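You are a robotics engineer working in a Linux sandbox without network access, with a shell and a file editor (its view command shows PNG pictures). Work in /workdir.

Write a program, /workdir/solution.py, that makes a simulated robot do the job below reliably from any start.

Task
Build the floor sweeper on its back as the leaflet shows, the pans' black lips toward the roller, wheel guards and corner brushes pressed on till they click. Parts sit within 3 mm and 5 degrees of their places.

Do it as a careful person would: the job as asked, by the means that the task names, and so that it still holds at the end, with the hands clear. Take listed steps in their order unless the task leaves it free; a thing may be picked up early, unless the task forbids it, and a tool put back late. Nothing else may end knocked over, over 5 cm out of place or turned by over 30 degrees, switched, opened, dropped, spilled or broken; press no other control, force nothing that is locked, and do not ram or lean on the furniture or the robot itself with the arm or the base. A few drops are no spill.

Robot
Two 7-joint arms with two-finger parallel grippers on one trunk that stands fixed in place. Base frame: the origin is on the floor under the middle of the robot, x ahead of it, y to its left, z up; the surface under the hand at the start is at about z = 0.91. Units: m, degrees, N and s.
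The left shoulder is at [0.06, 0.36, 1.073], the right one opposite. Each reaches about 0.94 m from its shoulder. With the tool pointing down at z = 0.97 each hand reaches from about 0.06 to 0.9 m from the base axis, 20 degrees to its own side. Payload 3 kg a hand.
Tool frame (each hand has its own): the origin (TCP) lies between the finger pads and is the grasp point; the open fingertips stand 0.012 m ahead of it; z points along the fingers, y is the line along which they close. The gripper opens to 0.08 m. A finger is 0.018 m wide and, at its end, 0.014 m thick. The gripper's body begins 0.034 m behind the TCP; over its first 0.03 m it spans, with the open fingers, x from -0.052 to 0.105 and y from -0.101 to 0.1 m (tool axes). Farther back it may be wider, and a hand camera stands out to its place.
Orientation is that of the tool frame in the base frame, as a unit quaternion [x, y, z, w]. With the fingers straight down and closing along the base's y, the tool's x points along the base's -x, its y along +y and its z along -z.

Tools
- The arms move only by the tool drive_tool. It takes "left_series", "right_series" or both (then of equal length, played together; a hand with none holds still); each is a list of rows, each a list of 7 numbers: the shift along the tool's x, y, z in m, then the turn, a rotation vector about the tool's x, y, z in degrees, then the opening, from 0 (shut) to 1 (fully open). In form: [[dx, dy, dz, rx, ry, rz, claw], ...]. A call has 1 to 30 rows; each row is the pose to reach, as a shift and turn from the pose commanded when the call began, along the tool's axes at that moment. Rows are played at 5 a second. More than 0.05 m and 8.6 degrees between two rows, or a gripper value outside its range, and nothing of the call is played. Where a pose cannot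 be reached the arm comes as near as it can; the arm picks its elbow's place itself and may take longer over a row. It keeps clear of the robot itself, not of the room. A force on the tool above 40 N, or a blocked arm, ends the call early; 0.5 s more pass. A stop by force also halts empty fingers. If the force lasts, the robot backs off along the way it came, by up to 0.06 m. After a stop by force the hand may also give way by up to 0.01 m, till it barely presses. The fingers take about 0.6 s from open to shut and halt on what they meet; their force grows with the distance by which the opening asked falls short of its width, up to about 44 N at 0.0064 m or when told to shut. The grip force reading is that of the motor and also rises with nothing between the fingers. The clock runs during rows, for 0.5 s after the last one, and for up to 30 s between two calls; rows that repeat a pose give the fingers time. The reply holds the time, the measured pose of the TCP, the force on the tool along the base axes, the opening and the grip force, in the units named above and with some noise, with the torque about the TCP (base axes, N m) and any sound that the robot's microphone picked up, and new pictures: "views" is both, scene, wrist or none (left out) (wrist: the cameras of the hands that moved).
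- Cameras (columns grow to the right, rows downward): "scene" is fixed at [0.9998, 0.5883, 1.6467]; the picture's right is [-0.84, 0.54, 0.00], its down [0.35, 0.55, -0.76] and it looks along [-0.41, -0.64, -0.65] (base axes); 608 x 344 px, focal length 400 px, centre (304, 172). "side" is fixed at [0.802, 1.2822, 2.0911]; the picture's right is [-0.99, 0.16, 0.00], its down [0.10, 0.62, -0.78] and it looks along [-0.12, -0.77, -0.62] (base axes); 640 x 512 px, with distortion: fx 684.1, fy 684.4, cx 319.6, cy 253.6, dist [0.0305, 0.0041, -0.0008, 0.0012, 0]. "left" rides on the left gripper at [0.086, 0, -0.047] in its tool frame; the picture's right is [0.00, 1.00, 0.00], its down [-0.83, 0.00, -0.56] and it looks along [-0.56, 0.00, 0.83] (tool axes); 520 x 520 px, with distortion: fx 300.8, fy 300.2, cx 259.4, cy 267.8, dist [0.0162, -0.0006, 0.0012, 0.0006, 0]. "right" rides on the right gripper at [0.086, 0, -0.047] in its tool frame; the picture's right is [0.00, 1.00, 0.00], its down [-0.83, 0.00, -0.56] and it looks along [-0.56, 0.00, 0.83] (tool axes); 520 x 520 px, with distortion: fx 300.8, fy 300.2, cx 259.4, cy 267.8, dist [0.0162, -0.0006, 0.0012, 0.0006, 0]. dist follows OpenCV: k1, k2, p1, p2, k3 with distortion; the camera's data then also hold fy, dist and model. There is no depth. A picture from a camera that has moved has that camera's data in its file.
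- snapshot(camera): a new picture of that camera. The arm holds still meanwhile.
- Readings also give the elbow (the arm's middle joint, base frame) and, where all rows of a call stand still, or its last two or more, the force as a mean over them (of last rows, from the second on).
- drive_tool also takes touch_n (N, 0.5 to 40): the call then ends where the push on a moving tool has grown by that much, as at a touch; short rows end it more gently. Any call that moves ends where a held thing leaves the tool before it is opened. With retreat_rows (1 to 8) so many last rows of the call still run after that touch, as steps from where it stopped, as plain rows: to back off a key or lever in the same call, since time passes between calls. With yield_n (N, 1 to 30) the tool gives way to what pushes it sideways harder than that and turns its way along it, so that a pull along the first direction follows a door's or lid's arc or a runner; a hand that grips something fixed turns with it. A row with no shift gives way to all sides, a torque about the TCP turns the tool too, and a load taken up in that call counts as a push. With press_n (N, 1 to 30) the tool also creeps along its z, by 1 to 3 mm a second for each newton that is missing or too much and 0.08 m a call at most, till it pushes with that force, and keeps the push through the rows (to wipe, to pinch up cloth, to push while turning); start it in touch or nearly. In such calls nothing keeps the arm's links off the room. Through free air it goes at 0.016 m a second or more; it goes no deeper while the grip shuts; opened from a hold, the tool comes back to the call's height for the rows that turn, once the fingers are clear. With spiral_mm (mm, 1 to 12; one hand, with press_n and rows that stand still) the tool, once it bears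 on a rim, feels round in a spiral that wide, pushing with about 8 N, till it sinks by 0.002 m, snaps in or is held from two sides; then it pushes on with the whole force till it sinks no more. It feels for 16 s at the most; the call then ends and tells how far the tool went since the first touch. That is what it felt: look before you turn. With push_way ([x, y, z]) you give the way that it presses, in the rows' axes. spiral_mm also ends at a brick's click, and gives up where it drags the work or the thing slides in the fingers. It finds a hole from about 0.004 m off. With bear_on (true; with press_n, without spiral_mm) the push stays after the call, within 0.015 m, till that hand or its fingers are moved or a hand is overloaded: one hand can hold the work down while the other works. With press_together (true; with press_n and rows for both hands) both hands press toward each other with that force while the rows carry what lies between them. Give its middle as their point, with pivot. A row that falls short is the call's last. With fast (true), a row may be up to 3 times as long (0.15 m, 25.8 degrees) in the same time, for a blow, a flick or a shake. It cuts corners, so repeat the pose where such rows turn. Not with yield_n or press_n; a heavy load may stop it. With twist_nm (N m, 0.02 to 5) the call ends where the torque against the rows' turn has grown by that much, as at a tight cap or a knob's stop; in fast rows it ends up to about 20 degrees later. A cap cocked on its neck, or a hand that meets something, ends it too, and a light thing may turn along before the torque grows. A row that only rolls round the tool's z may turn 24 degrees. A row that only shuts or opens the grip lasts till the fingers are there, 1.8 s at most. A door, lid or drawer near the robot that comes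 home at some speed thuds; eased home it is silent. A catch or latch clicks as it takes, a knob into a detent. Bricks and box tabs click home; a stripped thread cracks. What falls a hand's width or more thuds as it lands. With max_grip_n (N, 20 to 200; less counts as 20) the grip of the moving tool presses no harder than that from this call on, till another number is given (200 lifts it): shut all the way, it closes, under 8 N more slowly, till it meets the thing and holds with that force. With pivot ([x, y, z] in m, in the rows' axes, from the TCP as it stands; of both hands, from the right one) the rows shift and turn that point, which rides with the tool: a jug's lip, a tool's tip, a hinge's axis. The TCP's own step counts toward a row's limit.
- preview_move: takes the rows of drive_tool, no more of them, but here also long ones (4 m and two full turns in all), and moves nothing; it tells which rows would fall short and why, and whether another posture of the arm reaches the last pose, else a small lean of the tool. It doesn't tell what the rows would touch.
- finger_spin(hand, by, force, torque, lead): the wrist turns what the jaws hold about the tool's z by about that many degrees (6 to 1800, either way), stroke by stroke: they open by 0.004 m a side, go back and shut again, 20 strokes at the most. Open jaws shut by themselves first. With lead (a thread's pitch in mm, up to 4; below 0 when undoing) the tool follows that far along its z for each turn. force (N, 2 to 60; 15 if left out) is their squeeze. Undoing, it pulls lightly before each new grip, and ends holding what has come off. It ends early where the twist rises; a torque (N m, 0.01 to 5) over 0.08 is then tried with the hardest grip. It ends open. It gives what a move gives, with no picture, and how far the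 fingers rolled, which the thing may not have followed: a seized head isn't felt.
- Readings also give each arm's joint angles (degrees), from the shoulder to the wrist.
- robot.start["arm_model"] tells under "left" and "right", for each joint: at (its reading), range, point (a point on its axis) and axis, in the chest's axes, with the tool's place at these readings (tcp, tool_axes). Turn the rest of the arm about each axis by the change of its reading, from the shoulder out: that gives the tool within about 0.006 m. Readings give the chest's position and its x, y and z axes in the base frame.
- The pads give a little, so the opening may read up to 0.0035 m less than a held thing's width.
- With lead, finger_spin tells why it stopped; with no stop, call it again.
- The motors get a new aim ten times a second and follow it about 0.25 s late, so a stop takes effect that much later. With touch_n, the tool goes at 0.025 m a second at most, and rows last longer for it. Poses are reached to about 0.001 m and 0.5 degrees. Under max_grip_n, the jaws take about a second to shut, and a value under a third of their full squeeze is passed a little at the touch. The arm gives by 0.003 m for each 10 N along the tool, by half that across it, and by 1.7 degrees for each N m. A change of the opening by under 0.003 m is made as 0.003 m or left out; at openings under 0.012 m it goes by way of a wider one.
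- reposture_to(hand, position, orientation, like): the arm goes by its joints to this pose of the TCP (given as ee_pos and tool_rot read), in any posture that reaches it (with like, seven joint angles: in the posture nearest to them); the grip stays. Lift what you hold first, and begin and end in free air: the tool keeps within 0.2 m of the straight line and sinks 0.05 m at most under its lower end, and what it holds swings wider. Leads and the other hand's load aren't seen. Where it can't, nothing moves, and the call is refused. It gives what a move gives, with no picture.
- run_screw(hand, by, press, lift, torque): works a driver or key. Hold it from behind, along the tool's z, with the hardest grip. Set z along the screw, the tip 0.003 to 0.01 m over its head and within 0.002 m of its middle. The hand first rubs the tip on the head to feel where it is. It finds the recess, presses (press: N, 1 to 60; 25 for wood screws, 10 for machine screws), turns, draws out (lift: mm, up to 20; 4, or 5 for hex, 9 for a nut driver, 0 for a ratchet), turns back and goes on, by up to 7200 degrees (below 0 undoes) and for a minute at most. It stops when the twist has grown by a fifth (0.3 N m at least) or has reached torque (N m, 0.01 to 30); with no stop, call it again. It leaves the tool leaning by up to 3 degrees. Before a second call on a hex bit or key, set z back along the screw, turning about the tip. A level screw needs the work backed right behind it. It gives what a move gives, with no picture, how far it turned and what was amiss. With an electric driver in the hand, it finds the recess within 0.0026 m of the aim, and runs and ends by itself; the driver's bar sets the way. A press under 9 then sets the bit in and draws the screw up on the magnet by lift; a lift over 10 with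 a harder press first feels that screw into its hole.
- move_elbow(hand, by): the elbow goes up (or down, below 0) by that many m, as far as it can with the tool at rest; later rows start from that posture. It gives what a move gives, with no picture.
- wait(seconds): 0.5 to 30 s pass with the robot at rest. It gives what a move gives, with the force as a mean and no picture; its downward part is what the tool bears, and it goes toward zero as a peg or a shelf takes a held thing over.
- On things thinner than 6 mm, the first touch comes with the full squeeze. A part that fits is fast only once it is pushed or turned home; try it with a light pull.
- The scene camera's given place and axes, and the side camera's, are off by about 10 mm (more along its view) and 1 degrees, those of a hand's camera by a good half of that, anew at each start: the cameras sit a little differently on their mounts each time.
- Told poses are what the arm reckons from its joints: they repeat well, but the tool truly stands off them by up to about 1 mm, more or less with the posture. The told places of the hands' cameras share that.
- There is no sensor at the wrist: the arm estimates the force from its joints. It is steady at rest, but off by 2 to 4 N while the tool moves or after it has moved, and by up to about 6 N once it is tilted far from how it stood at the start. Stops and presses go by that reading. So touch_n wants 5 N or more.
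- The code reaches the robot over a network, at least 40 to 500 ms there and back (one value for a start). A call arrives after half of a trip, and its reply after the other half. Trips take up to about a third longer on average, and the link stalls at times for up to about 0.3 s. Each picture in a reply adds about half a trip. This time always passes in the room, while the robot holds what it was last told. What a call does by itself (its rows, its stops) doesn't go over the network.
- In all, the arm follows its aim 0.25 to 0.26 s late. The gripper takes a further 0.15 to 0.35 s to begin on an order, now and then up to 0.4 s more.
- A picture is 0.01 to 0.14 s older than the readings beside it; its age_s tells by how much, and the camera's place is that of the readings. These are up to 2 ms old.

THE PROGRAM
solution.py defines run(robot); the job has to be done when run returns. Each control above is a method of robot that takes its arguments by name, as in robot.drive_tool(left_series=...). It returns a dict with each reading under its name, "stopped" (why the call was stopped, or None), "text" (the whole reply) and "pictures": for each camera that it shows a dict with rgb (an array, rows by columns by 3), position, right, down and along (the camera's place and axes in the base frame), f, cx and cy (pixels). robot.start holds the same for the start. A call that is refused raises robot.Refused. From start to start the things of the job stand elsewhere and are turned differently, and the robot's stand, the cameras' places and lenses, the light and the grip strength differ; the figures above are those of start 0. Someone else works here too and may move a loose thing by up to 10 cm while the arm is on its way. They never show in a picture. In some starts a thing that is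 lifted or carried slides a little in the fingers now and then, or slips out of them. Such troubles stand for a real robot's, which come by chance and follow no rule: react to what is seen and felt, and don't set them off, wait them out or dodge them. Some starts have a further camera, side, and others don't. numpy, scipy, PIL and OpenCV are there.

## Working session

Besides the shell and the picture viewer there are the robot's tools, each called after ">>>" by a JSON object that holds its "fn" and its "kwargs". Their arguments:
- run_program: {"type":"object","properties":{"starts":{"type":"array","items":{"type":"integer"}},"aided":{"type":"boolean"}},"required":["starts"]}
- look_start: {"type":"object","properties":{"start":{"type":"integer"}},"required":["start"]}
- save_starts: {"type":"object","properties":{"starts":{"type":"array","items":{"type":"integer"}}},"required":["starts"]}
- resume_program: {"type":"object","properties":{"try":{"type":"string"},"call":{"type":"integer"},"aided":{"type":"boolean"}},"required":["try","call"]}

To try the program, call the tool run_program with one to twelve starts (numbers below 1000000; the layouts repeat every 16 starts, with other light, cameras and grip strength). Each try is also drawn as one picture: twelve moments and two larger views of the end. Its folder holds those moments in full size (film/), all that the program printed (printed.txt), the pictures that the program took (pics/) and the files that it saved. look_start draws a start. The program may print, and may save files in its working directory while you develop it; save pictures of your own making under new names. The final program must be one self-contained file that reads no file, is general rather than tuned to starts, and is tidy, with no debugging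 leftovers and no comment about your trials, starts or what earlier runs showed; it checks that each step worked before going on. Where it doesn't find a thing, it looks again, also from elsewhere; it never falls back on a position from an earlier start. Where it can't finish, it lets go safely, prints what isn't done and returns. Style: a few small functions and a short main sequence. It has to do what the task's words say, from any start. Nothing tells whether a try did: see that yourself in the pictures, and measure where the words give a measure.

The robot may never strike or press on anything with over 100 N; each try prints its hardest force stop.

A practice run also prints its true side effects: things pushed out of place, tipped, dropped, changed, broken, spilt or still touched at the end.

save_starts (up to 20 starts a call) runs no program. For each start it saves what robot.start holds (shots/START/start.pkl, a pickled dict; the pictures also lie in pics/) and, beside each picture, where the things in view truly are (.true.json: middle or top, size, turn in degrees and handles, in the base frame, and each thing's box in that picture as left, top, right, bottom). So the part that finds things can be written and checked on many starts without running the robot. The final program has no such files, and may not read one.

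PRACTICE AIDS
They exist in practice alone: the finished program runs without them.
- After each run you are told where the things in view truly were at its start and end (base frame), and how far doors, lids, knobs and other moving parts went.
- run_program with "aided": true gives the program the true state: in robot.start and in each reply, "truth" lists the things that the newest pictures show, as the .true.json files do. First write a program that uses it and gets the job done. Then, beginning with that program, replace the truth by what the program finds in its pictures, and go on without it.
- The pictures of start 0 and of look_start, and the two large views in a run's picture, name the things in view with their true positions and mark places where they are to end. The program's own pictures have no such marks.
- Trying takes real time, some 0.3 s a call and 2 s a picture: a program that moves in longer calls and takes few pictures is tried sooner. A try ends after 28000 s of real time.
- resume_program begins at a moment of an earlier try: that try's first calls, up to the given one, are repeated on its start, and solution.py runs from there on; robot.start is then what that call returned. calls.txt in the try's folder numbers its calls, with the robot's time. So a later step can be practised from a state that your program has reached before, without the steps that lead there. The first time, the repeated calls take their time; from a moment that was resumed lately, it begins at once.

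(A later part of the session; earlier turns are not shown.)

```bash
cd /workdir && cat src/d_arm.py src/e_plan.py
```

```text
# ---------------------------------------------------------------- arms

DOWN = turn(y=180)
OPEN = 0.08


HAND = [Solid([(a * x, b * y, z) for x, y, z in ((15, 93, -34.5), (18, 98, -37), (19, 101, -43), (22, 102, -70), (32, 100, -110))
               for a in (1, -1) for b in (1, -1)], "vague"),
        box((-52, -20), 17, (-80, -42), "vague"), box((70, 107), 16, (-84, -47), "vague")]


@functools.cache
def fingers(width, margin=0.0):
    """The two fingers at an opening, in the tool's frame."""
    inner = width / MM / 2
    rings = [(12 + margin, 9, 14), (-5, 9, 14.5), (-20, 11, 22), (-36, 11, 25)]
    return mirrored([Solid([(side * (half + margin), y, z) for z, half, thick in pair for side in (1, -1)
                            for y in (inner - margin, inner + thick + margin)], "vague")
                     for pair in itertools.pairwise(rings)], 1)


def skin(solids):
    """Points on the edges of solids, and on their faces toward z."""
    x, y = np.mgrid[-110:110:7, -110:110:7].reshape(2, -1) * MM
    points = np.vstack([rows for s in solids for rows in (s.corners, s.edges[::2, :3], np.c_[x, y, s.top(np.eye(4), x, y)])])
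    return points[np.isfinite(points[:, 2])]


@functools.cache
def jaws_skin(width):
    return skin(fingers(width))


HAND_SKIN = skin(HAND)


def stance(point, yaw, lean=(0, 0, 0)):
    """A tool's pose: a yaw, 0 with the camera toward -x, then a lean from straight down as a rotation vector."""
    return shift(*point) @ turn(z=yaw) @ turn(*lean) @ DOWN


def yaw_and_lean(pose):
    axis = np.cross([0, 0, -1], pose[:3, 2])
    lean = unit(axis) * np.degrees(np.arctan2(np.linalg.norm(axis), -pose[2, 2]))
    yaw = heading((turn(*-lean) @ pose @ DOWN)[:3, 0])
    return yaw, moved(turn(z=-yaw), lean)


class Arm:
    def __init__(self, robot, side):
        self.robot, self.side = robot, side
        self.outward = 1 if side == "left" else -1
        self.shoulder = np.add(robot.start["chest position"], robot.start["arm_model"][side]["point"][1])
        self.read(robot.start)
        self.aim, self.opening, self.heard = self.pose, OPEN, ""
        self.told_mount = inverse(self.pose) @ camera_pose(robot.start["pictures"][side])
        self.mount = self.told_mount
        self.load, self.held, self.origin = None, None, None

    def read(self, reply):
        self.pose = shift(*reply[self.side + "_ee_pos"])
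        self.pose[:3, :3] = Rotation.from_quat(reply[self.side + "_tool_rot"]).as_matrix()
        self.width = reply[self.side + "_width"]
        self.reply = reply

    def holds(self):
        return self.load is not None and abs(self.width - KINDS[self.load.kind].width * MM) < 5 * MM

    def body(self):
        """Points on the hand and on what it holds, in the tool's frame."""
        load = [moved(self.held, solid.edges[:, :3]) for solid in SHAPES[self.load.kind]] if self.load else []
        return np.vstack([HAND_SKIN, jaws_skin(round(self.width, 3)), *load])

    def wrist(self, poses):
        """For poses: the wrist's distance from the shoulder, and the last joint's angle from its middle."""
        x, y, z = np.einsum("...ij,...i->j...", poses[..., :3, :3], poses[..., :3, 3] - self.shoulder)
        return np.hypot(np.hypot(x, y) - 0.088, z - 0.207), (heading((-x, -y)) - 180 + 45 * self.outward) % 360 - 180

    def reaches(self, poses):
        distance, twist = self.wrist(poses)
        return (0.235 < distance) & (distance < 0.7185) & (abs(twist) < 154)

    def between(self, start, goal, pace):
        """Poses along the straight way to the goal, turning the way that the last joint allows."""
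        (yaw_a, lean_a), (yaw_b, lean_b) = yaw_and_lean(start), yaw_and_lean(goal)
        swing = heading(at(goal) - self.shoulder) - heading(at(start) - self.shoulder)
        rough = self.wrist(goal)[1] - self.wrist(start)[1] + swing
        spin = rough + (yaw_b - yaw_a - rough + 180) % 360 - 180
        count = int(max(apart(start, goal) / pace, (abs(spin) + np.linalg.norm(lean_b - lean_a)) / 7.5)) + 1
        return [stance(at(start) + k * (at(goal) - at(start)), yaw_a + k * spin, lean_a + k * (lean_b - lean_a))
                for k in np.arange(1, count + 1) / count]

    def path(self, *poses, pace=0.04):
        return [pose for a, b in itertools.pairwise(poses) for pose in self.between(a, b, pace)]

    def play(self, poses, **options):
        """Drives through poses, a row for each. Returns why it did not get to the end, or None."""
        while poses:
            origin, batch, poses = inverse(self.aim), self.between(self.aim, poses[0], 0.045) + poses[1:22], poses[22:]
            rows = [[*to_steps(origin @ pose).tolist(), self.opening / OPEN] for pose in batch]
            self.read(self.robot.drive_tool(**{self.side + "_series": rows}, **options))
            self.heard += str(self.reply.get("heard", ""))
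            miss = to_steps(inverse(batch[-1]) @ self.pose)
            off = max(np.linalg.norm(miss[:3]) / (1.5 * MM), np.linalg.norm(miss[3:]))
            stopped = self.reply["stopped"] or ("it fell short" if off > 3 else None)
            # Rows count from the commanded pose, which is not told; it lies between the asked and the measured one.
            self.aim = self.pose if stopped or off > 1 else batch[-1] @ from_steps(0.4 * miss)
            if stopped:
                return stopped
        return None

    def move(self, *goals, pace=0.04, **options):
        return self.play(self.path(self.aim, *goals, pace=pace), **options)

    def press(self, force, rows=10, **options):
        """Pushes straight down with a force."""
        return self.play([self.aim] * rows, press_n=force, push_way=(-self.aim[2, :3]).tolist(), **options)

    def grip(self, opening):
        self.opening = opening
        self.play([self.aim] * 2)

    def view(self, picture):
        margin = 8 if self.mount is self.told_mount else 1.5
        tool = camera_pose(picture) @ inverse(self.told_mount)
        return View(picture, tool @ self.mount, tool, [(fingers(round(self.width, 3), margin), tool)])

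    def look(self):
        view = self.view(self.robot.snapshot(camera=self.side)["pictures"][self.side])
        if self.load:
            self.load.pose = view.tool @ self.held
        return view

    def parked(self):
        bearing = 70 * self.outward
        return stance(self.shoulder + moved(turn(z=bearing), (0.32, 0, 0.02)), bearing)


# ---------------------------------------------------------------- the parts and how to hold them

class Trouble(Exception):
    """A step went wrong in a way that calls for a new look and a new try."""


@dataclass(eq=False)
class Thing:
    """Something on the counter; seat is its pose in the housing's frame once it is built in."""
    kind: str
    pose: np.ndarray
    seat: np.ndarray = None
    clicked: bool = False


class Relief:
    """How high things stand on the counter round the housing, on a millimetre grid."""

    def __init__(self, housing, things):
        self.to_grid = shift(0.75, 0.5) @ turn(z=-heading(housing[:3, 0])) @ shift(*-at(housing)[:2], -COUNTER_Z)
        heights = np.zeros((1100, 1500), np.float32)
        for solids, pose in things:
            for solid in solids:
                cells = np.clip(moved(self.to_grid @ pose, solid.corners)[:, 1::-1] / MM, 0, np.subtract(heights.shape, 1))
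                area = tuple(slice(int(low), int(high) + 1) for low, high in zip(cells.min(0), cells.max(0)))
                y, x = np.mgrid[area] * MM
                heights[area] = np.maximum(heights[area], solid.top(self.to_grid @ pose, x, y))
        self.swollen = [cv2.dilate(heights, cv2.getStructuringElement(cv2.MORPH_ELLIPSE, (n, n))) for n in (3, 11)]

    def room(self, pose, points):
        """How far points at a pose are above everything, if that were 1 mm wider, and if it were 5 mm wider."""
        x, y, z = moved(self.to_grid @ pose, points).T
        rows, columns = np.clip(y / MM + 0.5, 0, 1099).astype(int), np.clip(x / MM + 0.5, 0, 1499).astype(int)
        return [(z - heights[rows, columns]).min() for heights in self.swollen]


def seats(xs, ys, z, yaw=0):
    return [shift(x * MM, y * MM, z * MM) @ turn(z=yaw) for x in xs for y in ys]


def up_to(limit, step):
    return np.arange(-limit, limit + step / 2, step)


ENDS = (turn(z=0), turn(z=180))


@dataclass
class Kind:
    """How a kind of part is held and where it goes; in mm and degrees in its own frame."""
    seats: list  # its places in the housing's frame
    depth: float  # how far above its seat it can first meet the housing
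    ends: tuple  # two points of it that tell whether it is down
    width: float  # what the fingers close on, along its y
    tips: float  # how low the fingertips may go
    twins: tuple = ENDS  # turns that leave it looking the same
    offsets: tuple = (0,)  # places along its x where it may be held
    leans: tuple = (0,)  # turns of the tool about its y
    rolls: tuple = (0,)  # turns of the tool about its x, which the closing fingers make it follow
    clicks: bool = False


LONG = ((-85, 0, 0), (85, 0, 0))
KINDS = {
    "comb": Kind(seats([0], [0], 4), 36, LONG, 11.5, 1.5, ENDS, up_to(80, 10), up_to(40, 5), up_to(12, 2)),
    "roller": Kind(seats([0], [0], 34.5), 10, LONG, 41.5, -8, ENDS, up_to(60, 15), up_to(40, 5), up_to(42, 1)),
    "pan": Kind(seats([0], [58.5], 4) + seats([0], [-58.5], 4, 180), 36, LONG, 7.5, 37.5,
                ENDS[:1], up_to(10, 10), up_to(30, 5), up_to(6, 3)),
    "wheel": Kind(seats([-105.5, 105.5], [58, -58], 32, 90), 15, ((0, -17, 0), (0, 17, 0)), 14, 10,
                  tuple(end @ turn(y=a) for end in ENDS for a in up_to(30, 15))),
    "guard": Kind(seats([-105.5, 105.5], [0], 40), 16, ((0, -40, 0), (0, 40, 0)), 32.5, 5.5, leans=up_to(20, 10), clicks=True),
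    "brush": Kind(seats([-105, 105], [115, -115], 32), 9, ((0, 0, 0), (0, 0, 0)), 35, 5.5,
                  tuple(turn(z=a) for a in range(0, 360, 15)), leans=up_to(30, 10), clicks=True),
}
SPARE = 7 * MM
HOVER = 55 * MM

# A plan takes a part as if it were turned by twin, with the tool at grasp in that frame, to a target in the
# housing's frame. With a skew, the closing fingers only swing the part round by that angle.
Plan = namedtuple("Plan", "cost arm part twin grasp target skew")
NO_PLAN = Plan(np.inf, None, None, None, None, None, 0)


def opening_for(kind, skew=0):
    return round(KINDS[kind].width * MM + SPARE + abs(skew) * 0.5 * MM, 3)


def about(point, rotation):
    return shift(*point) @ rotation @ shift(*-np.array(point))


@functools.cache
def grasps(kind):
    """The ways to hold a part, as (cost, the tool's pose in the part's frame), the plainest first."""
    spec, ways = KINDS[kind], []
    for offset, lean, end, higher in itertools.product(spec.offsets, spec.leans, ENDS, (0, 1.5, 3, 4.5)):
        pose = turn(y=lean) @ end @ DOWN
        height = spec.tips + higher - moved(pose, [(-9, 0, 12), (9, 0, 12)])[:, 2].min()
        ways.append((abs(offset) / 20 + abs(lean) / 10 + higher ** 2 / 6, shift(offset * MM, 0, height * MM) @ pose))
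    return sorted(ways, key=first)


@functools.cache
def ways_round(kind, offset, skew):
    """The turns of a part that the fingers may take it as having, and their costs."""
    spec, is_round = KINDS[kind], kind == "roller"
    point = (offset, 0, 0 if is_round else (spec.tips + 4) * MM)
    turns = [twin @ about(point, turn(z=skew) @ turn(x=roll)) for twin in spec.twins for roll in spec.rolls]
    return np.array(turns), np.tile(np.abs(spec.rolls) / (20 if is_round else 4), len(spec.twins))


def hazard(pose, jaws, relief):
    """How near the hand comes to things at a pose and on its way there; infinite if it would meet them."""
    hand, wide_hand = np.min([relief.room(pose @ shift(z=-back), HAND_SKIN) for back in (0, 0.02, HOVER)], axis=0)
    tips, wide_tips = relief.room(pose, jaws) if hand > 0.7 * MM else (0, 0)
    return 8 * MM / hand + (wide_hand < 0) + 0.5 * (wide_tips < 0) if tips > 0.7 * MM else np.inf


def easiest(arm, poses, costs, limit, jaws, relief):
    """Of some poses with their costs, the least awkward one that stays under a limit, as (cost, index)."""
    distance, twist = arm.wrist(poses)
    costs = costs + (twist / 150) ** 2 + 3 * (1 + poses[:, 2, 2]) + ramp(distance, 0.7, 0.72)
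    costs[~(arm.reaches(poses) & arm.reaches(shift(z=HOVER) @ poses))] = np.inf
    best = np.inf, 0
    for index in np.argsort(costs):
        if costs[index] >= min(best[0], limit):
            break
        best = min(best, (costs[index] + hazard(poses[index], jaws, relief), index))
    return best


def plan(bench, part, targets, relief, skew=0):
    """The best arm and grasp to take a part from where it lies to one of the targets."""
    best, jaws = NO_PLAN, jaws_skin(opening_for(part.kind, skew))
    places = np.array([target @ twin for target in targets for twin in KINDS[part.kind].twins])
    for (cost, grasp), arm in itertools.product(grasps(part.kind), bench.arms):
        turns, costs = ways_round(part.kind, grasp[0, 3], skew)
        cost += 0.7 * (arm is not bench.active)
        if cost < best.cost:
            cost, take = easiest(arm, part.pose @ turns @ grasp, cost + costs, best.cost, jaws, relief)
        if cost < best.cost:
            cost, place = easiest(arm, bench.housing.pose @ places @ grasp, cost, best.cost, jaws, relief)
        if cost < best.cost:
            best = Plan(cost, arm, part, turns[take], grasp, places[place], skew)
    return best


def free_seats(bench, kind):
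    taken = [part.seat for part in bench.all(kind) if part.seat is not None]
    return [seat for seat in KINDS[kind].seats if all(apart(seat, other) > 0.01 for other in taken)]


def choose(bench, kind):
    """The next move for a kind of part: straight to a seat, else by way of a ledge or a swing."""
    loose = [(part, bench.relief(part)) for part in bench.all(kind) if part.seat is None]
    if not loose:
        raise Trouble(f"no {kind} is to be seen")
    ways = [[plan(bench, part, [seat], relief) for seat in free_seats(bench, kind)] for part, relief in loose]
    rows, columns = linear_sum_assignment([[min(way.cost, 100) for way in row] for row in ways])
    best = min((ways[row][column] for row, column in zip(rows, columns)), key=first)
    ledges = seats([-105.5, 105.5], [30, -30], 40)
    for (part, relief), skews in itertools.product(loose, ((0,), (15, -15), (10, -10, 20, -20))):
        if best is NO_PLAN:
            targets = ledges if kind == "comb" else free_seats(bench, kind)
            best = min((plan(bench, part, targets, relief, skew) for skew in skews), key=first)
    if best is NO_PLAN:
        raise Trouble(f"no hand gets at the {kind}")
    return best
```

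```bash
cd /workdir && cat src/f_bench.py
```

```text
# ---------------------------------------------------------------- the bench

CRUISE = 74 * MM
CEILING = COUNTER_Z + 0.18


def raised(pose, body):
    """The pose, lifted until the body's points pass over all parts."""
    return shift(z=max(COUNTER_Z + CRUISE - moved(pose, body)[:, 2].min(), 0)) @ pose


class Bench:
    """What is known of the counter, and the arms that work at it."""

    def __init__(self, robot):
        self.robot = robot
        self.arms = [Arm(robot, side) for side in ("left", "right")]
        self.active = None
        self.housing = Thing("housing", None)
        self.things = [self.housing]

    def all(self, kind):
        return [thing for thing in self.things if thing.kind == kind]

    def solids(self, *but):
        return [(SHAPES[thing.kind], thing.pose) for thing in self.things if thing not in but]

    def relief(self, *but):
        return Relief(self.housing.pose, self.solids(*but, *(arm.load for arm in self.arms)))

    def set_housing(self, pose):
        self.housing.pose = pose
        for thing in self.things:
            if thing.seat is not None:
                thing.pose = pose @ thing.seat

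    def by_turn(self):
        return sorted(self.arms, key=lambda arm: arm is not self.active)

    def use(self, arm):
        """Makes room for an arm by parking the other."""
        if self.active not in (None, arm):
            self.travel(self.active, self.active.parked())
        self.active = arm

    def route(self, arm, goal):
        """Poses that rise, pass over the parts and clear of tall things, and come down at the goal."""
        body, relief, frame = arm.body(), self.relief(), self.housing.pose

        def drawn_in(pose, x=None):
            u, v, w = moved(inverse(frame), at(pose))
            return shift(*moved(frame, (u if x is None else x, min(v, -0.03), w)) - at(pose)) @ pose

        start, end, routes = raised(arm.aim, body), raised(goal, body), []
        for stops in ([], [drawn_in(start)], [drawn_in(end)], [drawn_in(start), drawn_in(end)],
                      [drawn_in(start, 0)], [drawn_in(end, 0)], [drawn_in(start, 0), drawn_in(end, 0)]):
            poses = [raised(pose, body) for pose in arm.path(start, *stops, end)]
            room = min(min(relief.room(pose, body)[1] for pose in poses), 10 * MM)
            routes.append((room - 0.01 * sum(not arm.reaches(pose) for pose in poses), poses))
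            if routes[-1][0] >= 10 * MM:
                break
        return arm.path(arm.aim, start) + max(routes, key=first)[1] + arm.path(end, goal)

    def travel(self, arm, goal):
        stopped = arm.play(self.route(arm, goal))
        if stopped:
            note("stuck", inverse(goal) @ arm.pose, arm.reply["text"])
            raise Trouble(f"the {arm.side} arm was stopped on its way: {stopped}")

    def vantage(self, arm, target, turns, pitches, height=0.17):
        """The first free pose from which a hand's camera sees the target, or None."""
        relief, toward = self.relief(), heading(target - arm.shoulder)
        for pitch, yaw in itertools.product(pitches, turns):
            pose = stance((0, 0, 0), toward + yaw, (0, -pitch, 0))
            eye, sight = moved(pose, at(arm.mount)), moved(pose, (-0.45, 0, 0.89))
            pose = shift(*target - eye + sight * (COUNTER_Z + height + eye[2] - target[2]) / sight[2]) @ pose
            if arm.reaches(pose) and relief.room(pose, arm.body())[1] > 0.03:
                return pose
        return None

    def inspect(self, arm, target, turns=(0, 40, -40), pitches=(-20, -10, 0, 10, 20, 30), height=0.17):
        """A list with a view of the target, which is empty if the arm cannot get one."""
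        pose = self.vantage(arm, target, turns, pitches, height)
        if pose is None:
            return []
        self.use(arm)
        self.travel(arm, pose)
        return [arm.look()]


# ---------------------------------------------------------------- the first look round

def glimpse_housing(bench):
    """The housing's rough place from the fixed cameras, with its y away from the robot."""
    picture = bench.robot.snapshot(camera="scene")["pictures"]["scene"]
    pose = search([View(picture, camera_pose(picture))], MARKS["housing"], shift(0.55, 0, COUNTER_Z), (0.6, 0.9),
                  range(0, 180, 5), 1, 8 * MM)[0][1]
    return pose if pose[:2, 1] @ at(pose)[:2] > 0 else pose @ turn(z=180)


def solve_mount(arm, views, fits, housing):
    """The camera's mount and the housing's pose that agree best with fits from several sides, and the misses."""
    corners = np.array([(x, y, 0.04) for x in (-0.1, 0.1) for y in (-0.1, 0.1)])
    seen = [moved(inverse(view.camera) @ found.pose, corners) for view, found in zip(views, fits)]

    def poses(x):
        return arm.told_mount @ from_steps(x[:6]), housing @ shift(*x[6:8]) @ turn(z=x[8])

    def misses(x):
        mount, pose = poses(x)
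        return np.array([moved(v.tool @ mount, points) - moved(pose, corners) for v, points in zip(views, seen)]) / MM

    x = least_squares(lambda x: np.r_[misses(x).ravel(), x[:3] / 0.01, x[3:6]], np.zeros(9), loss="cauchy",
                      x_scale=[MM] * 3 + [0.1] * 3 + [MM] * 2 + [0.1]).x
    return *poses(x), np.sqrt((misses(x) ** 2).mean((1, 2)))


def calibrate(bench, arm):
    """Measures how a hand's camera sits, from views of the housing. Returns them, or none if they disagree."""
    views, shape, housing = [], SHAPES["housing"], bench.housing.pose
    for yaw, pitch in ((0, -15), (0, 15), (-60, -10), (-110, -10), (30, 10), (70, -25), (110, -10), (150, -10)):
        target = moved(housing, (0, 0, 0.03))
        yaw += heading(housing[:3, 1]) - heading(target - arm.shoulder)
        views += bench.inspect(arm, target, [yaw], [pitch], 0.175)
        if len(views) == 1:
            housing = search(views, MARKS["housing"], housing, (0.3, 0.3), up_to(15, 3), 1, 4 * MM)[0][1]
    if len(views) < 3:
        return []
    guesses = [search([view], MARKS["housing"], housing, (0.22, 0.22), up_to(8, 2), 1, 4 * MM)[0][1] for view in views]
    fits = [fit(v, shape, guess, (10, 10, 10, 1.5, 1.5, 3), windows=(20, 14, 10, 6, 3, 2)) for v, guess in zip(views, guesses)]
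    for _ in range(2):
        good = [k for k in range(len(fits)) if fits[k].score > 0.75 * max(found.score for found in fits)]
        arm.mount, housing, misses = solve_mount(arm, [views[k] for k in good], [fits[k] for k in good], housing)
        views = [arm.view(view.picture) for view in views]
        fits = [fit(view, shape, housing, (3, 3, 3, 1, 1, 1), windows=(8, 5, 3, 2)) for view in views]
    note("calibrated", arm, housing, misses, fits)
    if len(misses) < 3 or np.median(misses) > 1 or np.median([found.score for found in fits]) < 0.6:
        return []
    bench.set_housing(housing)
    return views


# Where a thing's own frame lies from the frame of its marks, and the step between the turns that are tried.
RESTS = {"roller": [shift(z=21 * MM)], "pan": [end @ shift(y=25 * MM) for end in ENDS]}
YAW_STEPS = {"comb": 3, "pan": 3, "rack": 4, "cradle": 4, "guard": 5, "roller": 6, "brush": 180}
HOLDERS = {"rack": [("wheel", place) for place in seats((-114, -38, 38, 114), [0], 32)], "cradle": [("roller", shift(z=30 * MM))]}
FLAT = (5, 5, 0.4, 0.3, 0.3, 4)


def doubt_of(kind, doubt):
    """A doubt without the turn that leaves a round part as it is."""
    axis = {"roller": 3, "wheel": 4, "brush": 5}.get(kind)
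    return [0.01 if k == axis else value for k, value in enumerate(doubt)]


def measure(views, kind, guess, doubt, others):
    """Fits a thing in the two views that show it best. Returns the better pose with their mean score."""
    points = moved(guess, np.vstack([solid.corners for solid in SHAPES[kind]]))

    def worth(view):
        pixels, inside = view.project(points)
        shown = np.mean(inside * sample(clues_in(view)["clear"], pixels[None])[0])
        return shown ** 3 * unit(at(guess) - at(view.camera))[2] ** 2 / apart(view.camera, guess)

    ranked = sorted(views, key=worth, reverse=True)
    fits = [fit(view, SHAPES[kind], guess, doubt_of(kind, doubt), others)
            for view in ranked[:2] if worth(view) >= 0.5 * worth(ranked[0])]
    return max(fits, key=lambda found: found.score)._replace(score=np.mean([found.score for found in fits]))


def is_free(relief, kind, pose):
    """Whether nothing known stands where this thing is to be."""
    tops = np.vstack([(solid.corners + solid.middle) / 2 for solid in SHAPES[kind]])
    return relief.room(pose, tops)[0] > -2 * MM


def missing(bench, kind):
    return (len(KINDS[kind].seats) if kind in KINDS else 1) - len(bench.all(kind))


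def discover(bench, views, kind):
    """Adds the missing things of a kind to the bench, as far as the views show them lying on the counter."""
    relief, found = bench.relief(), []
    for merit, place in search(views, MARKS[kind], bench.housing.pose @ shift(y=0.08), (0.55, 0.33),
                               range(-90, 90, YAW_STEPS[kind]), missing(bench, kind) + 4, 3 * MM):
        for guess in (place @ rest for rest in RESTS.get(kind, [np.eye(4)])):
            if is_free(relief, kind, guess):
                loads = [(SHAPES[part], guess @ where) for part, where in HOLDERS.get(kind, [])]
                seen = measure(views, kind, guess, FLAT, bench.solids() + loads)
                found.append((merit * seen.score, seen))
    note("discover", bench, kind, found)
    for merit, seen in sorted(found, key=first, reverse=True):
        sure = merit > 0.08 and seen.score > (0.35 if kind == "brush" else 0.5)
        if sure and missing(bench, kind) and is_free(bench.relief(), kind, seen.pose):
            bench.things.append(Thing(kind, seen.pose))


def unpack(bench, views, holder):
    """Adds the parts that lie in a holder to the bench."""
    for kind, place in HOLDERS[holder.kind]:
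        guess = holder.pose @ place
        if missing(bench, kind) and all(apart(guess, part.pose) > 0.02 for part in bench.all(kind)):
            seen = measure(views, kind, guess, (2, 2, 0.5, 1, 1, 2), bench.solids())
            note("discover", bench, kind, [(seen.score, seen)])
            if seen.score > 0.4:
                bench.things.append(Thing(kind, seen.pose))


def take_stock(bench, views):
    """Looks in the views for whatever is still missing."""
    for kind in (*HOLDERS, "guard", "pan", "comb", "brush", "roller"):
        if missing(bench, kind):
            discover(bench, views, kind)
        for holder in bench.all(kind) if kind in HOLDERS else []:
            unpack(bench, views, holder)


def look_over(bench, arm, turns):
    """Views of the counter round the housing, where this arm is the nearest."""
    spots = [(-0.26, -0.1), (-0.26, 0.03), (-0.26, 0.16), (-0.03, 0.18), (0, -0.15),
             (0.2, -0.1), (0.34, -0.1), (0.34, 0.05), (0.33, 0.22), (0.18, 0.13)]
    targets = [moved(bench.housing.pose, (x, y, 0.02)) for x, y in spots]
    return [view for target in targets if arm is min(bench.arms, key=lambda a: np.linalg.norm(a.shoulder - target))
            for view in bench.inspect(arm, target, turns)]


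def look_at_leaflet(bench, arm):
    """Finds the tall things behind the housing, from three views side by side."""
    frame, views = bench.housing.pose, []
    for x in (-0.06, 0.06, 0.18):
        poses = [stance(moved(frame, (x, y, 0.17)), heading(frame[:3, 1]), (0, -30, 0)) for y in (0, 0.05, -0.06, 0.1)]
        for pose in [pose for pose in poses if arm.reaches(pose)][:1]:
            bench.travel(arm, pose)
            views.append(arm.look())
    bench.things.append(Thing("leaflet", find_leaflet(views, frame)))
    merit, pose = search(views, MARKS["bottle"], frame @ shift(y=0.25), (0.55, 0.25), [0], 1, 5 * MM)[0]
    if merit > 0.4:
        bench.things.append(Thing("bottle", pose))
    return views


def survey(bench):
    """Calibrates the hands that reach the housing, and finds everything on the counter."""
    for arm in bench.arms:
        arm.move(shift(z=min(CEILING - at(arm.pose)[2], 0)) @ arm.pose)
    bench.housing.pose = glimpse_housing(bench)
    bench.arms.sort(key=lambda arm: np.linalg.norm(arm.shoulder - at(bench.housing.pose)))
    bench.active, views = bench.arms[1], []
    bench.arms = [arm for arm in bench.arms if np.linalg.norm(arm.shoulder - at(bench.housing.pose)) < 0.85]
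    for arm in bench.arms:
        views += calibrate(bench, arm)
        if not bench.all("leaflet"):
            views += look_at_leaflet(bench, arm)
        views += look_over(bench, arm, (0, 40, -40))
    note("views", bench, views)
    take_stock(bench, views)
```

```bash
cd /workdir && cat src/g_work.py; cat x/debug.py
```

```text
# ---------------------------------------------------------------- keeping track of things

NEARBY = grid(x=up_to(12, 1.5), y=up_to(12, 1.5), yaw=up_to(6, 1.5))
SLIDES = grid(y=(-1, 0, 1), z=range(-18, 9))
PIVOTS = grid(y=(-1, 0, 1), z=np.arange(-12, 5, 1.5), pitch=range(-14, 15))
ASTRAY = grid(x=up_to(8, 2), y=up_to(8, 2), z=range(0, 14, 2), pitch=up_to(6, 3))
FIXED = (0.7, 0.7, 0.3, 0.2, 0.2, 0.4)


def sight(bench, view, thing, doubt, trials=None):
    """Fits a thing where it is thought to be, and also from trial poses round there."""
    shape, doubt, others = SHAPES[thing.kind], doubt_of(thing.kind, doubt), bench.solids(thing)
    found = fit(view, shape, thing.pose, doubt, others) if trials is None else hunt(view, shape, thing.pose, trials, doubt, others)
    note("fit", view, thing.kind, thing.pose, found, others)
    return found


def gap(kind, pose, other):
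    """How far the ends of a part at one pose are from its ends at another, as two vectors."""
    ends = np.array(KINDS[kind].ends) * MM
    return min((moved(pose, ends) - moved(other, way) for way in (ends, ends[::-1])), key=np.linalg.norm)


def locate(bench, view, part, doubt=FLAT):
    """Measures a loose part anew. Returns how far it is from where it was thought to be."""
    found = sight(bench, view, part, doubt, part.pose @ NEARBY)
    distance = np.linalg.norm(gap(part.kind, found.pose, part.pose), axis=1).max()
    if found.score < (0.35 if distance < 4 * MM else 0.6):
        raise Trouble(f"the {part.kind} is not where it was")
    part.pose = found.pose
    return distance


def follow_housing(bench, view):
    """Corrects the housing's pose by a close view. Returns whether it is about where it was."""
    found = sight(bench, view, bench.housing, FLAT)
    there = found.score > 0.45 and apart(found.pose, bench.housing.pose) < 5 * MM
    if there:
        bench.set_housing(found.pose)
    return there


def find_housing(bench):
    """Looks for the housing from above, wherever it may have been pushed."""
    known = bench.housing.pose
    for arm, turns in itertools.product(bench.by_turn(), ((0, 40, -40), (90, -90, 60, -60))):
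        for view in bench.inspect(arm, moved(known, (0, 0, 0.03)), turns) if arm is bench.active or not bench.active.load else []:
            fits = []
            for guess in (known, search([view], MARKS["housing"], known, (0.3, 0.3), up_to(30, 2), 1, 4 * MM)[0][1]):
                bench.set_housing(guess)
                fits.append(sight(bench, view, bench.housing, FLAT, guess @ NEARBY))
            found = max(fits, key=lambda found: found.score)
            bench.set_housing(found.pose if found.score > 0.6 else known)
            if found.score > 0.6:
                return view
    raise Trouble("the housing is not to be seen")


def check_hold(bench, arm, view):
    """Notes if the held part has slid or swung in the fingers."""
    part = arm.load
    if not arm.holds():
        raise Trouble(f"the {part.kind} is not between the fingers")
    level = shift(*at(view.tool)) @ turn(z=heading(view.tool[:3, 1]) - 90)
    ways = [(0.0, None, FIXED), (0.1, SLIDES, (0.5, 0.7, 1, 0.2, 0.2, 0.4))]
    ways += [(0.25, PIVOTS, (0.7, 0.7, 1, 0.2, 1, 0.4))] * (KINDS[part.kind].ends is LONG)
    fits = [(sight(bench, view, part, doubt, None if moves is None else level @ moves @ inverse(level) @ part.pose), margin)
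            for margin, moves, doubt in ways]
    found = max(fits, key=lambda entry: entry[0].score - entry[1])[0]
    if found.score > 0.45 and abs(gap(part.kind, found.pose, part.pose)[:, 2]).max() > 1.5 * MM:
        note("SLID", inverse(part.pose) @ found.pose)
        part.pose, arm.held = found.pose, inverse(view.tool) @ found.pose


def check_seat(bench, view, part):
    """Whether a part that was let go sits in its seat. If not, it counts as loose again."""
    home = sight(bench, view, part, (2, 2, 1, 0.5, 0.5, 1))
    astray = sight(bench, view, part, (2, 2, 2, 1, 2, 2), part.pose @ ASTRAY)
    found = home if home.score > astray.score - 0.15 else astray
    x, y, z = abs(gap(part.kind, found.pose, part.pose) @ bench.housing.pose[:3, :3]).max(0) / MM
    note("seat", part.kind, round(float(found.score), 2), np.round([x, y, z], 1))
    if found.score < 0.3:
        part.seat = None
        raise Trouble(f"the {part.kind} is not to be seen in its place")
    if found.score > 0.5 and (max(x, y) > (2.2 if part.kind == "roller" else 3.5) or z > 4 + 2 * KINDS[part.kind].clicks):
        part.pose, part.seat = found.pose, None
    return part.seat is not None


# ---------------------------------------------------------------- taking and fitting parts

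# Ways into a tight seat, one end first and then against that wall: x, y, z in mm and a tilt in degrees.
ENTRIES = {"comb": [(-3, 0, 47, 4), (-3, 0, 38, 4), (1.5, 0, 37, 4), (1.5, 0, 31, 0), (0, 0, 27, 0)],
           "pan": [(-3, -2, 47, 4), (-3, -2, 38, 4), (1.5, -2, 37, 4), (1.5, -2, 31, 0), (0, -2, 28, 0),
                   (0, 1.3, 22, 0), (0, 1, 7, 0)]}


def reach_for(bench, way):
    """Brings the open fingers round a part. Returns False, without that, if it has moved a little."""
    arm, part = way.arm, way.part
    bench.use(arm)
    for view in bench.inspect(arm, at(part.pose), (0, 40, -40, 80, -80)) if part.kind == "roller" else []:
        if locate(bench, view, part) > 4 * MM:
            return False
    arm.opening = opening_for(part.kind, way.skew)
    bench.travel(arm, part.pose @ way.twin @ way.grasp @ shift(z=-HOVER))
    known = part.pose
    if locate(bench, arm.look(), part) > 5 * MM:
        return False
    if part.kind == "roller":
        part.pose = part.pose @ shift(x=at(inverse(part.pose) @ known)[0])
    goal = part.pose @ way.twin @ way.grasp
    arm.move(goal @ shift(z=-HOVER))
    stopped = arm.move(goal, pace=0.005, touch_n=8)
    if stopped:
        note("short", inverse(goal) @ arm.pose)
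    if stopped and apart(arm.pose, goal) > 2 * MM:
        arm.move(goal @ shift(z=-HOVER), pace=0.015)
        raise Trouble(f"the hand did not get down to the {part.kind}: {stopped}")
    return True


def swing(bench, way):
    """Turns a part on the counter by closing the fingers on it askew."""
    arm, before = way.arm, way.part.pose
    arm.move(arm.aim, max_grip_n=20)
    arm.grip(0)
    arm.grip(opening_for(way.part.kind))
    arm.move(arm.aim @ shift(z=-HOVER), pace=0.015, max_grip_n=200)
    change = about(moved(before @ way.twin, (way.grasp[0, 3], 0, 0)), turn(z=way.skew))
    for thing in [way.part] + bench.all("cradle") * (way.part.kind == "roller"):
        thing.pose = change @ thing.pose


def lift(bench, way):
    """Grips a part and lifts it clear."""
    arm, part = way.arm, way.part
    goal = part.pose @ way.twin @ way.grasp
    arm.grip(0)
    note("gripped", part.kind, arm.width, arm.reply[arm.side + "_grip_force"], inverse(goal) @ arm.pose)
    x, _, z, _, lean, _ = to_steps(inverse(arm.pose) @ goal)
    arm.load, arm.held, arm.origin = part, from_steps((x, 0, z, 0, lean, 0)) @ inverse(way.grasp), goal @ inverse(way.grasp)
    if not arm.holds():
        raise Trouble(f"the fingers missed the {part.kind}")
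    free = shift(z=0.015) @ goal
    stopped = arm.play(arm.path(goal, free, pace=0.005) + arm.path(free, raised(free, arm.body()), pace=0.015))
    if stopped:
        raise Trouble(f"lifting the {part.kind} was stopped: {stopped}")
    check_hold(bench, arm, arm.look())


def way_in(arm, target, entry):
    """The tool's poses down to a target, in rows short enough for a gentle touch."""
    side = min((1, -1), key=lambda side: arm.wrist(target @ turn(y=4 * side) @ inverse(arm.held))[0])
    stops = [target @ shift(side * x * MM, y * MM, z * MM) @ turn(y=side * tilt) for x, y, z, tilt in entry]
    stops = stops or [shift(z=(KINDS[arm.load.kind].depth + 6) * MM) @ target]
    stops = [pose @ inverse(arm.held) for pose in (*stops, shift(z=-4 * MM) @ target)]
    above = shift(z=max(at(arm.aim)[2] - at(stops[0])[2], 0)) @ stops[0]
    return above, arm.path(above, stops[0], pace=0.005) + arm.path(*stops, pace=0.002)


def lower(bench, arm, target, entry=()):
    """Lowers the held part onto a target, feeling for the way in if it lands on a rim. Returns whether it is down."""
    def heights():
        return gap(arm.load.kind, arm.pose @ arm.held, target)[:, 2]

    limit, before = (4.3 if KINDS[arm.load.kind].clicks else 3.0) * MM, np.inf
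    above, poses = way_in(arm, target, entry)
    arm.move(above)
    arm.play(poses, touch_n=7)
    note("down", inverse(target) @ arm.pose @ arm.held, arm.reply[arm.side + "_contact_force"], arm.reply[arm.side + "_torque"])
    check_hold(bench, arm, arm.look())
    while limit < heights().max() < before - 2 * MM and np.ptp(heights()) < 7 * MM:
        before = heights().max()
        arm.press(10, spiral_mm=4)
        note("spiral", inverse(target) @ arm.pose @ arm.held, arm.width)
        check_hold(bench, arm, arm.look())
    return heights().max() < limit


def let_go(arm):
    part, arm.load = arm.load, None
    arm.grip(opening_for(part.kind))
    arm.move(arm.aim @ shift(z=-HOVER), pace=0.015)


def put(bench, way):
    """Sets the held part down at its target and lets go."""
    arm, part = way.arm, way.part
    seat = next((seat for seat in KINDS[part.kind].seats if apart(seat, way.target) < MM), None)
    arm.heard = ""
    for attempt in range(4):
        if attempt:
            find_housing(bench)
        bench.travel(arm, raised(bench.housing.pose @ way.target @ inverse(arm.held), arm.body()))
        view = arm.look()
        check_hold(bench, arm, view)
        if follow_housing(bench, view) or attempt:
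            entry = ENTRIES.get(part.kind, ()) if seat is not None and attempt != 2 else ()
            if lower(bench, arm, bench.housing.pose @ way.target, entry):
                break
    else:
        raise Trouble(f"the {part.kind} does not go in")
    let_go(arm)
    part.seat, part.pose = seat, bench.housing.pose @ (way.target if seat is None else seat)
    view = arm.look()
    if part.kind == "roller" or not follow_housing(bench, view):
        view = find_housing(bench)
    if seat is not None:
        check_seat(bench, view, part)


def click_home(bench, part):
    """Presses on a part's top with the shut fingertips until it clicks."""
    top = moved(part.pose, (0, 0, max(solid.corners[:, 2].max() for solid in SHAPES[part.kind])))
    poses = np.array([stance(top + (0, 0, 12 * MM), heading(part.pose[:3, 0]) + yaw) for yaw in range(0, 360, 30)])
    relief = bench.relief(part)
    (cost, index), arm = min(((easiest(arm, poses, np.full(len(poses), 3.0 * (arm is not bench.active)), np.inf, jaws_skin(0.0), relief), arm)
                              for arm in bench.arms), key=first)
    if cost == np.inf:
        raise Trouble(f"no hand gets at the {part.kind} to press it")
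    bench.use(arm)
    arm.opening, arm.heard = 0, ""
    bench.travel(arm, shift(z=0.02) @ poses[index])
    arm.move(shift(z=-4 * MM) @ poses[index], pace=0.002, touch_n=6)
    note("top", inverse(poses[index]) @ arm.pose)
    for force in (22, 26, 30):
        if "snap" not in arm.heard:
            arm.press(force)
            note("pressed", force, inverse(poses[index]) @ arm.pose, arm.reply[arm.side + "_contact_force"])
    arm.move(shift(z=0.02) @ poses[index], pace=0.005)
    part.clicked = "snap" in arm.heard
    if not part.clicked:
        raise Trouble(f"the {part.kind} does not click")


# ---------------------------------------------------------------- the job

def put_back(bench):
    """Returns what the hand still holds to where it was taken from."""
    arm = bench.active
    if arm.holds():
        bench.travel(arm, raised(arm.origin @ inverse(arm.held), arm.body()))
        lower(bench, arm, arm.origin)
    if arm.load:
        let_go(arm)


def look_again(bench):
    """Frees the hand, checks what is built in, and takes stock of the loose things anew."""
    spot = at(bench.active.pose) * (1, 1, 0) + (0, 0, COUNTER_Z + 0.02)
    put_back(bench)
    views = bench.inspect(bench.active, spot) + bench.inspect(bench.active, spot, (60, -60, 100, -100))
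    views.append(find_housing(bench))
    stay = ["housing", "leaflet", "bottle"] + [holder for holder, loads in HOLDERS.items() if not free_seats(bench, loads[0][0])]
    bench.things = [thing for thing in bench.things if thing.seat is not None or thing.kind in stay]
    for arm in bench.by_turn():
        views += look_over(bench, arm, (0, 40, -40))
    note("views", bench, views)
    take_stock(bench, views)
    note("views", bench, [])


def unfinished(bench):
    """The kinds of parts that are not all built in, in the leaflet's order."""
    return [kind for kind, spec in KINDS.items()
            if free_seats(bench, kind) or spec.clicks and not all(part.clicked for part in bench.all(kind))]


def do_step(bench, kind):
    """Presses home a part that waits for it, or else fits the next one."""
    for part in bench.all(kind):
        if KINDS[kind].clicks and part.seat is not None and not part.clicked:
            return click_home(bench, part)
    way = choose(bench, kind)
    note("plan", kind, way.arm.side, way.cost, way.twin, way.grasp, way.target, way.skew)
    if not reach_for(bench, way):
        return None
    if way.skew:
        return swing(bench, way)
    lift(bench, way)
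    return put(bench, way)


def build(bench):
    """Works through the steps, with a new look round after each mishap."""
    mishaps, sure = 0, True
    for _ in range(60):
        if not unfinished(bench) or mishaps > 6:
            break
        try:
            if not sure:
                look_again(bench)
            sure = True
            do_step(bench, unfinished(bench)[0])
        except (Trouble, bench.robot.Refused) as trouble:
            print("looking again:", trouble)
            note("TROUBLE", str(trouble), inverse(bench.housing.pose) @ bench.active.pose, bench.active.width)
            mishaps, sure = mishaps + 1, False


def withdraw(bench):
    put_back(bench)
    bench.travel(bench.active, bench.active.parked())


def run(robot):
    bench = Bench(robot)
    for stage in (survey, build, withdraw):
        try:
            stage(bench)
        except (Trouble, robot.Refused) as trouble:
            print("stopped:", trouble)
    print("not done: " + ", ".join(unfinished(bench)) if unfinished(bench) else "the sweeper is built")


import pickle, time, sys
LOG = open("log.txt", "w", buffering=1)
def fmt(T):
    s = to_steps(T); return '[%.1f %.1f %.1f | %.2f %.2f %.2f]' % (*s[:3] * 1000, *s[3:])
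def say(*a): print(*a, file=LOG)
COUNT = itertools.count()
LAST = [None, None]
def keep(tag, view, things, others, truth=()):
    k = next(COUNT)
    pic = dict(view.picture); pic["rgb"] = LAST[1] if view is LAST[0] else cv2.imencode(".png", pic["rgb"])[1]
    if view is not LAST[0]: LAST[:] = view, k
    names = {id(v): n for n, v in SHAPES.items()}
    pickle.dump(dict(tag=tag, pic=pic, camera=view.camera, tool=view.tool, blind=[([(s.corners / MM) for s in ss], T) for ss, T in view.blind],
                     things=things, truth=list(truth), others=[(names[id(s)], T) for s, T in others]), open("k%03d_%s.pkl" % (k, tag), "wb"))
    return k
def note(what, *a):
    if what == "calibrated":
        arm, H, misses, fits = a
        say("cal", arm.side, fmt(inverse(arm.told_mount) @ arm.mount), fmt(H), misses.round(2), [round(float(f.score), 2) for f in fits])
    elif what == "discover":
        b, kind, found = a
        say("  ", kind, *["%.2f/%.2f(%d,%d)" % (m, f.score, *(at(inverse(b.housing.pose) @ f.pose)[:2] * 1000)) for m, f in sorted(found, key=first, reverse=True)[:7]])
    elif what == "views":
        b, views = a
        for v in views: keep("survey", v, [(t.kind, t.pose) for t in b.things], [])
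        say("views", len(views), [(t.kind, fmt(inverse(b.housing.pose) @ t.pose)) for t in b.things[1:]])
    elif what == "fit":
        view, kind, guess, found, others = a
        f = sys._getframe(2); f = f.f_back if f.f_code.co_name == "<listcomp>" else f; tag = f.f_code.co_name.split("_")[-1].replace("housing", f.f_code.co_name[:4])
        k = keep(tag + "_" + kind, view, [(kind, found.pose), (kind, guess)], others, TRUTH)
        mid = moved(found.pose, (0, 0, MID[kind] * MM)); tr = [np.subtract(t["centre"], mid) for t in TRUTH if t["name"].endswith(kind)]
        d = min(tr, key=np.linalg.norm) @ found.pose[:3, :3] * 1000 if tr else None
        say("   k%d" % k, tag, kind, "%.2f" % found.score, fmt(inverse(guess) @ found.pose), "" if d is None else "T%s" % d.round().astype(int))
    else:
        say(what, *[fmt(x) if isinstance(x, np.ndarray) and x.shape == (4, 4) else round(x, 4) if isinstance(x, float) else x for x in a])
MID = dict(comb=4.5, roller=0, pan=24, wheel=0, guard=7, brush=12, housing=24.5, rack=18)
TRUTH = []
_run = run
class Spy:
    def __init__(s, robot): s.r = robot; s.start = robot.start; s.Refused = robot.Refused
    def __getattr__(s, n): return getattr(s.r, n)
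    def snapshot(s, **k):
        r = s.r.snapshot(**k); t = r.get("truth")
        if t: TRUTH[:] = t["things"] if isinstance(t, dict) and "things" in t else [x for v in t.values() for x in (v["things"] if isinstance(v, dict) else v)] if isinstance(t, dict) else t
        return r
    def drive_tool(s, **k):
        r = s.r.drive_tool(**k); st = r["stopped"]
        if r.get("heard"): say("      HEARD", r["heard"])
        if st and "as much as was asked" not in st: say("      STOP", r["clock"], st[:260])
        if "spiral_mm" in k: say("      SPIRAL", [l for l in r["text"].split("\n") if not l.startswith(("left", "right", "chest", "clock"))])
        return r
def run(robot): _run(Spy(robot))
```

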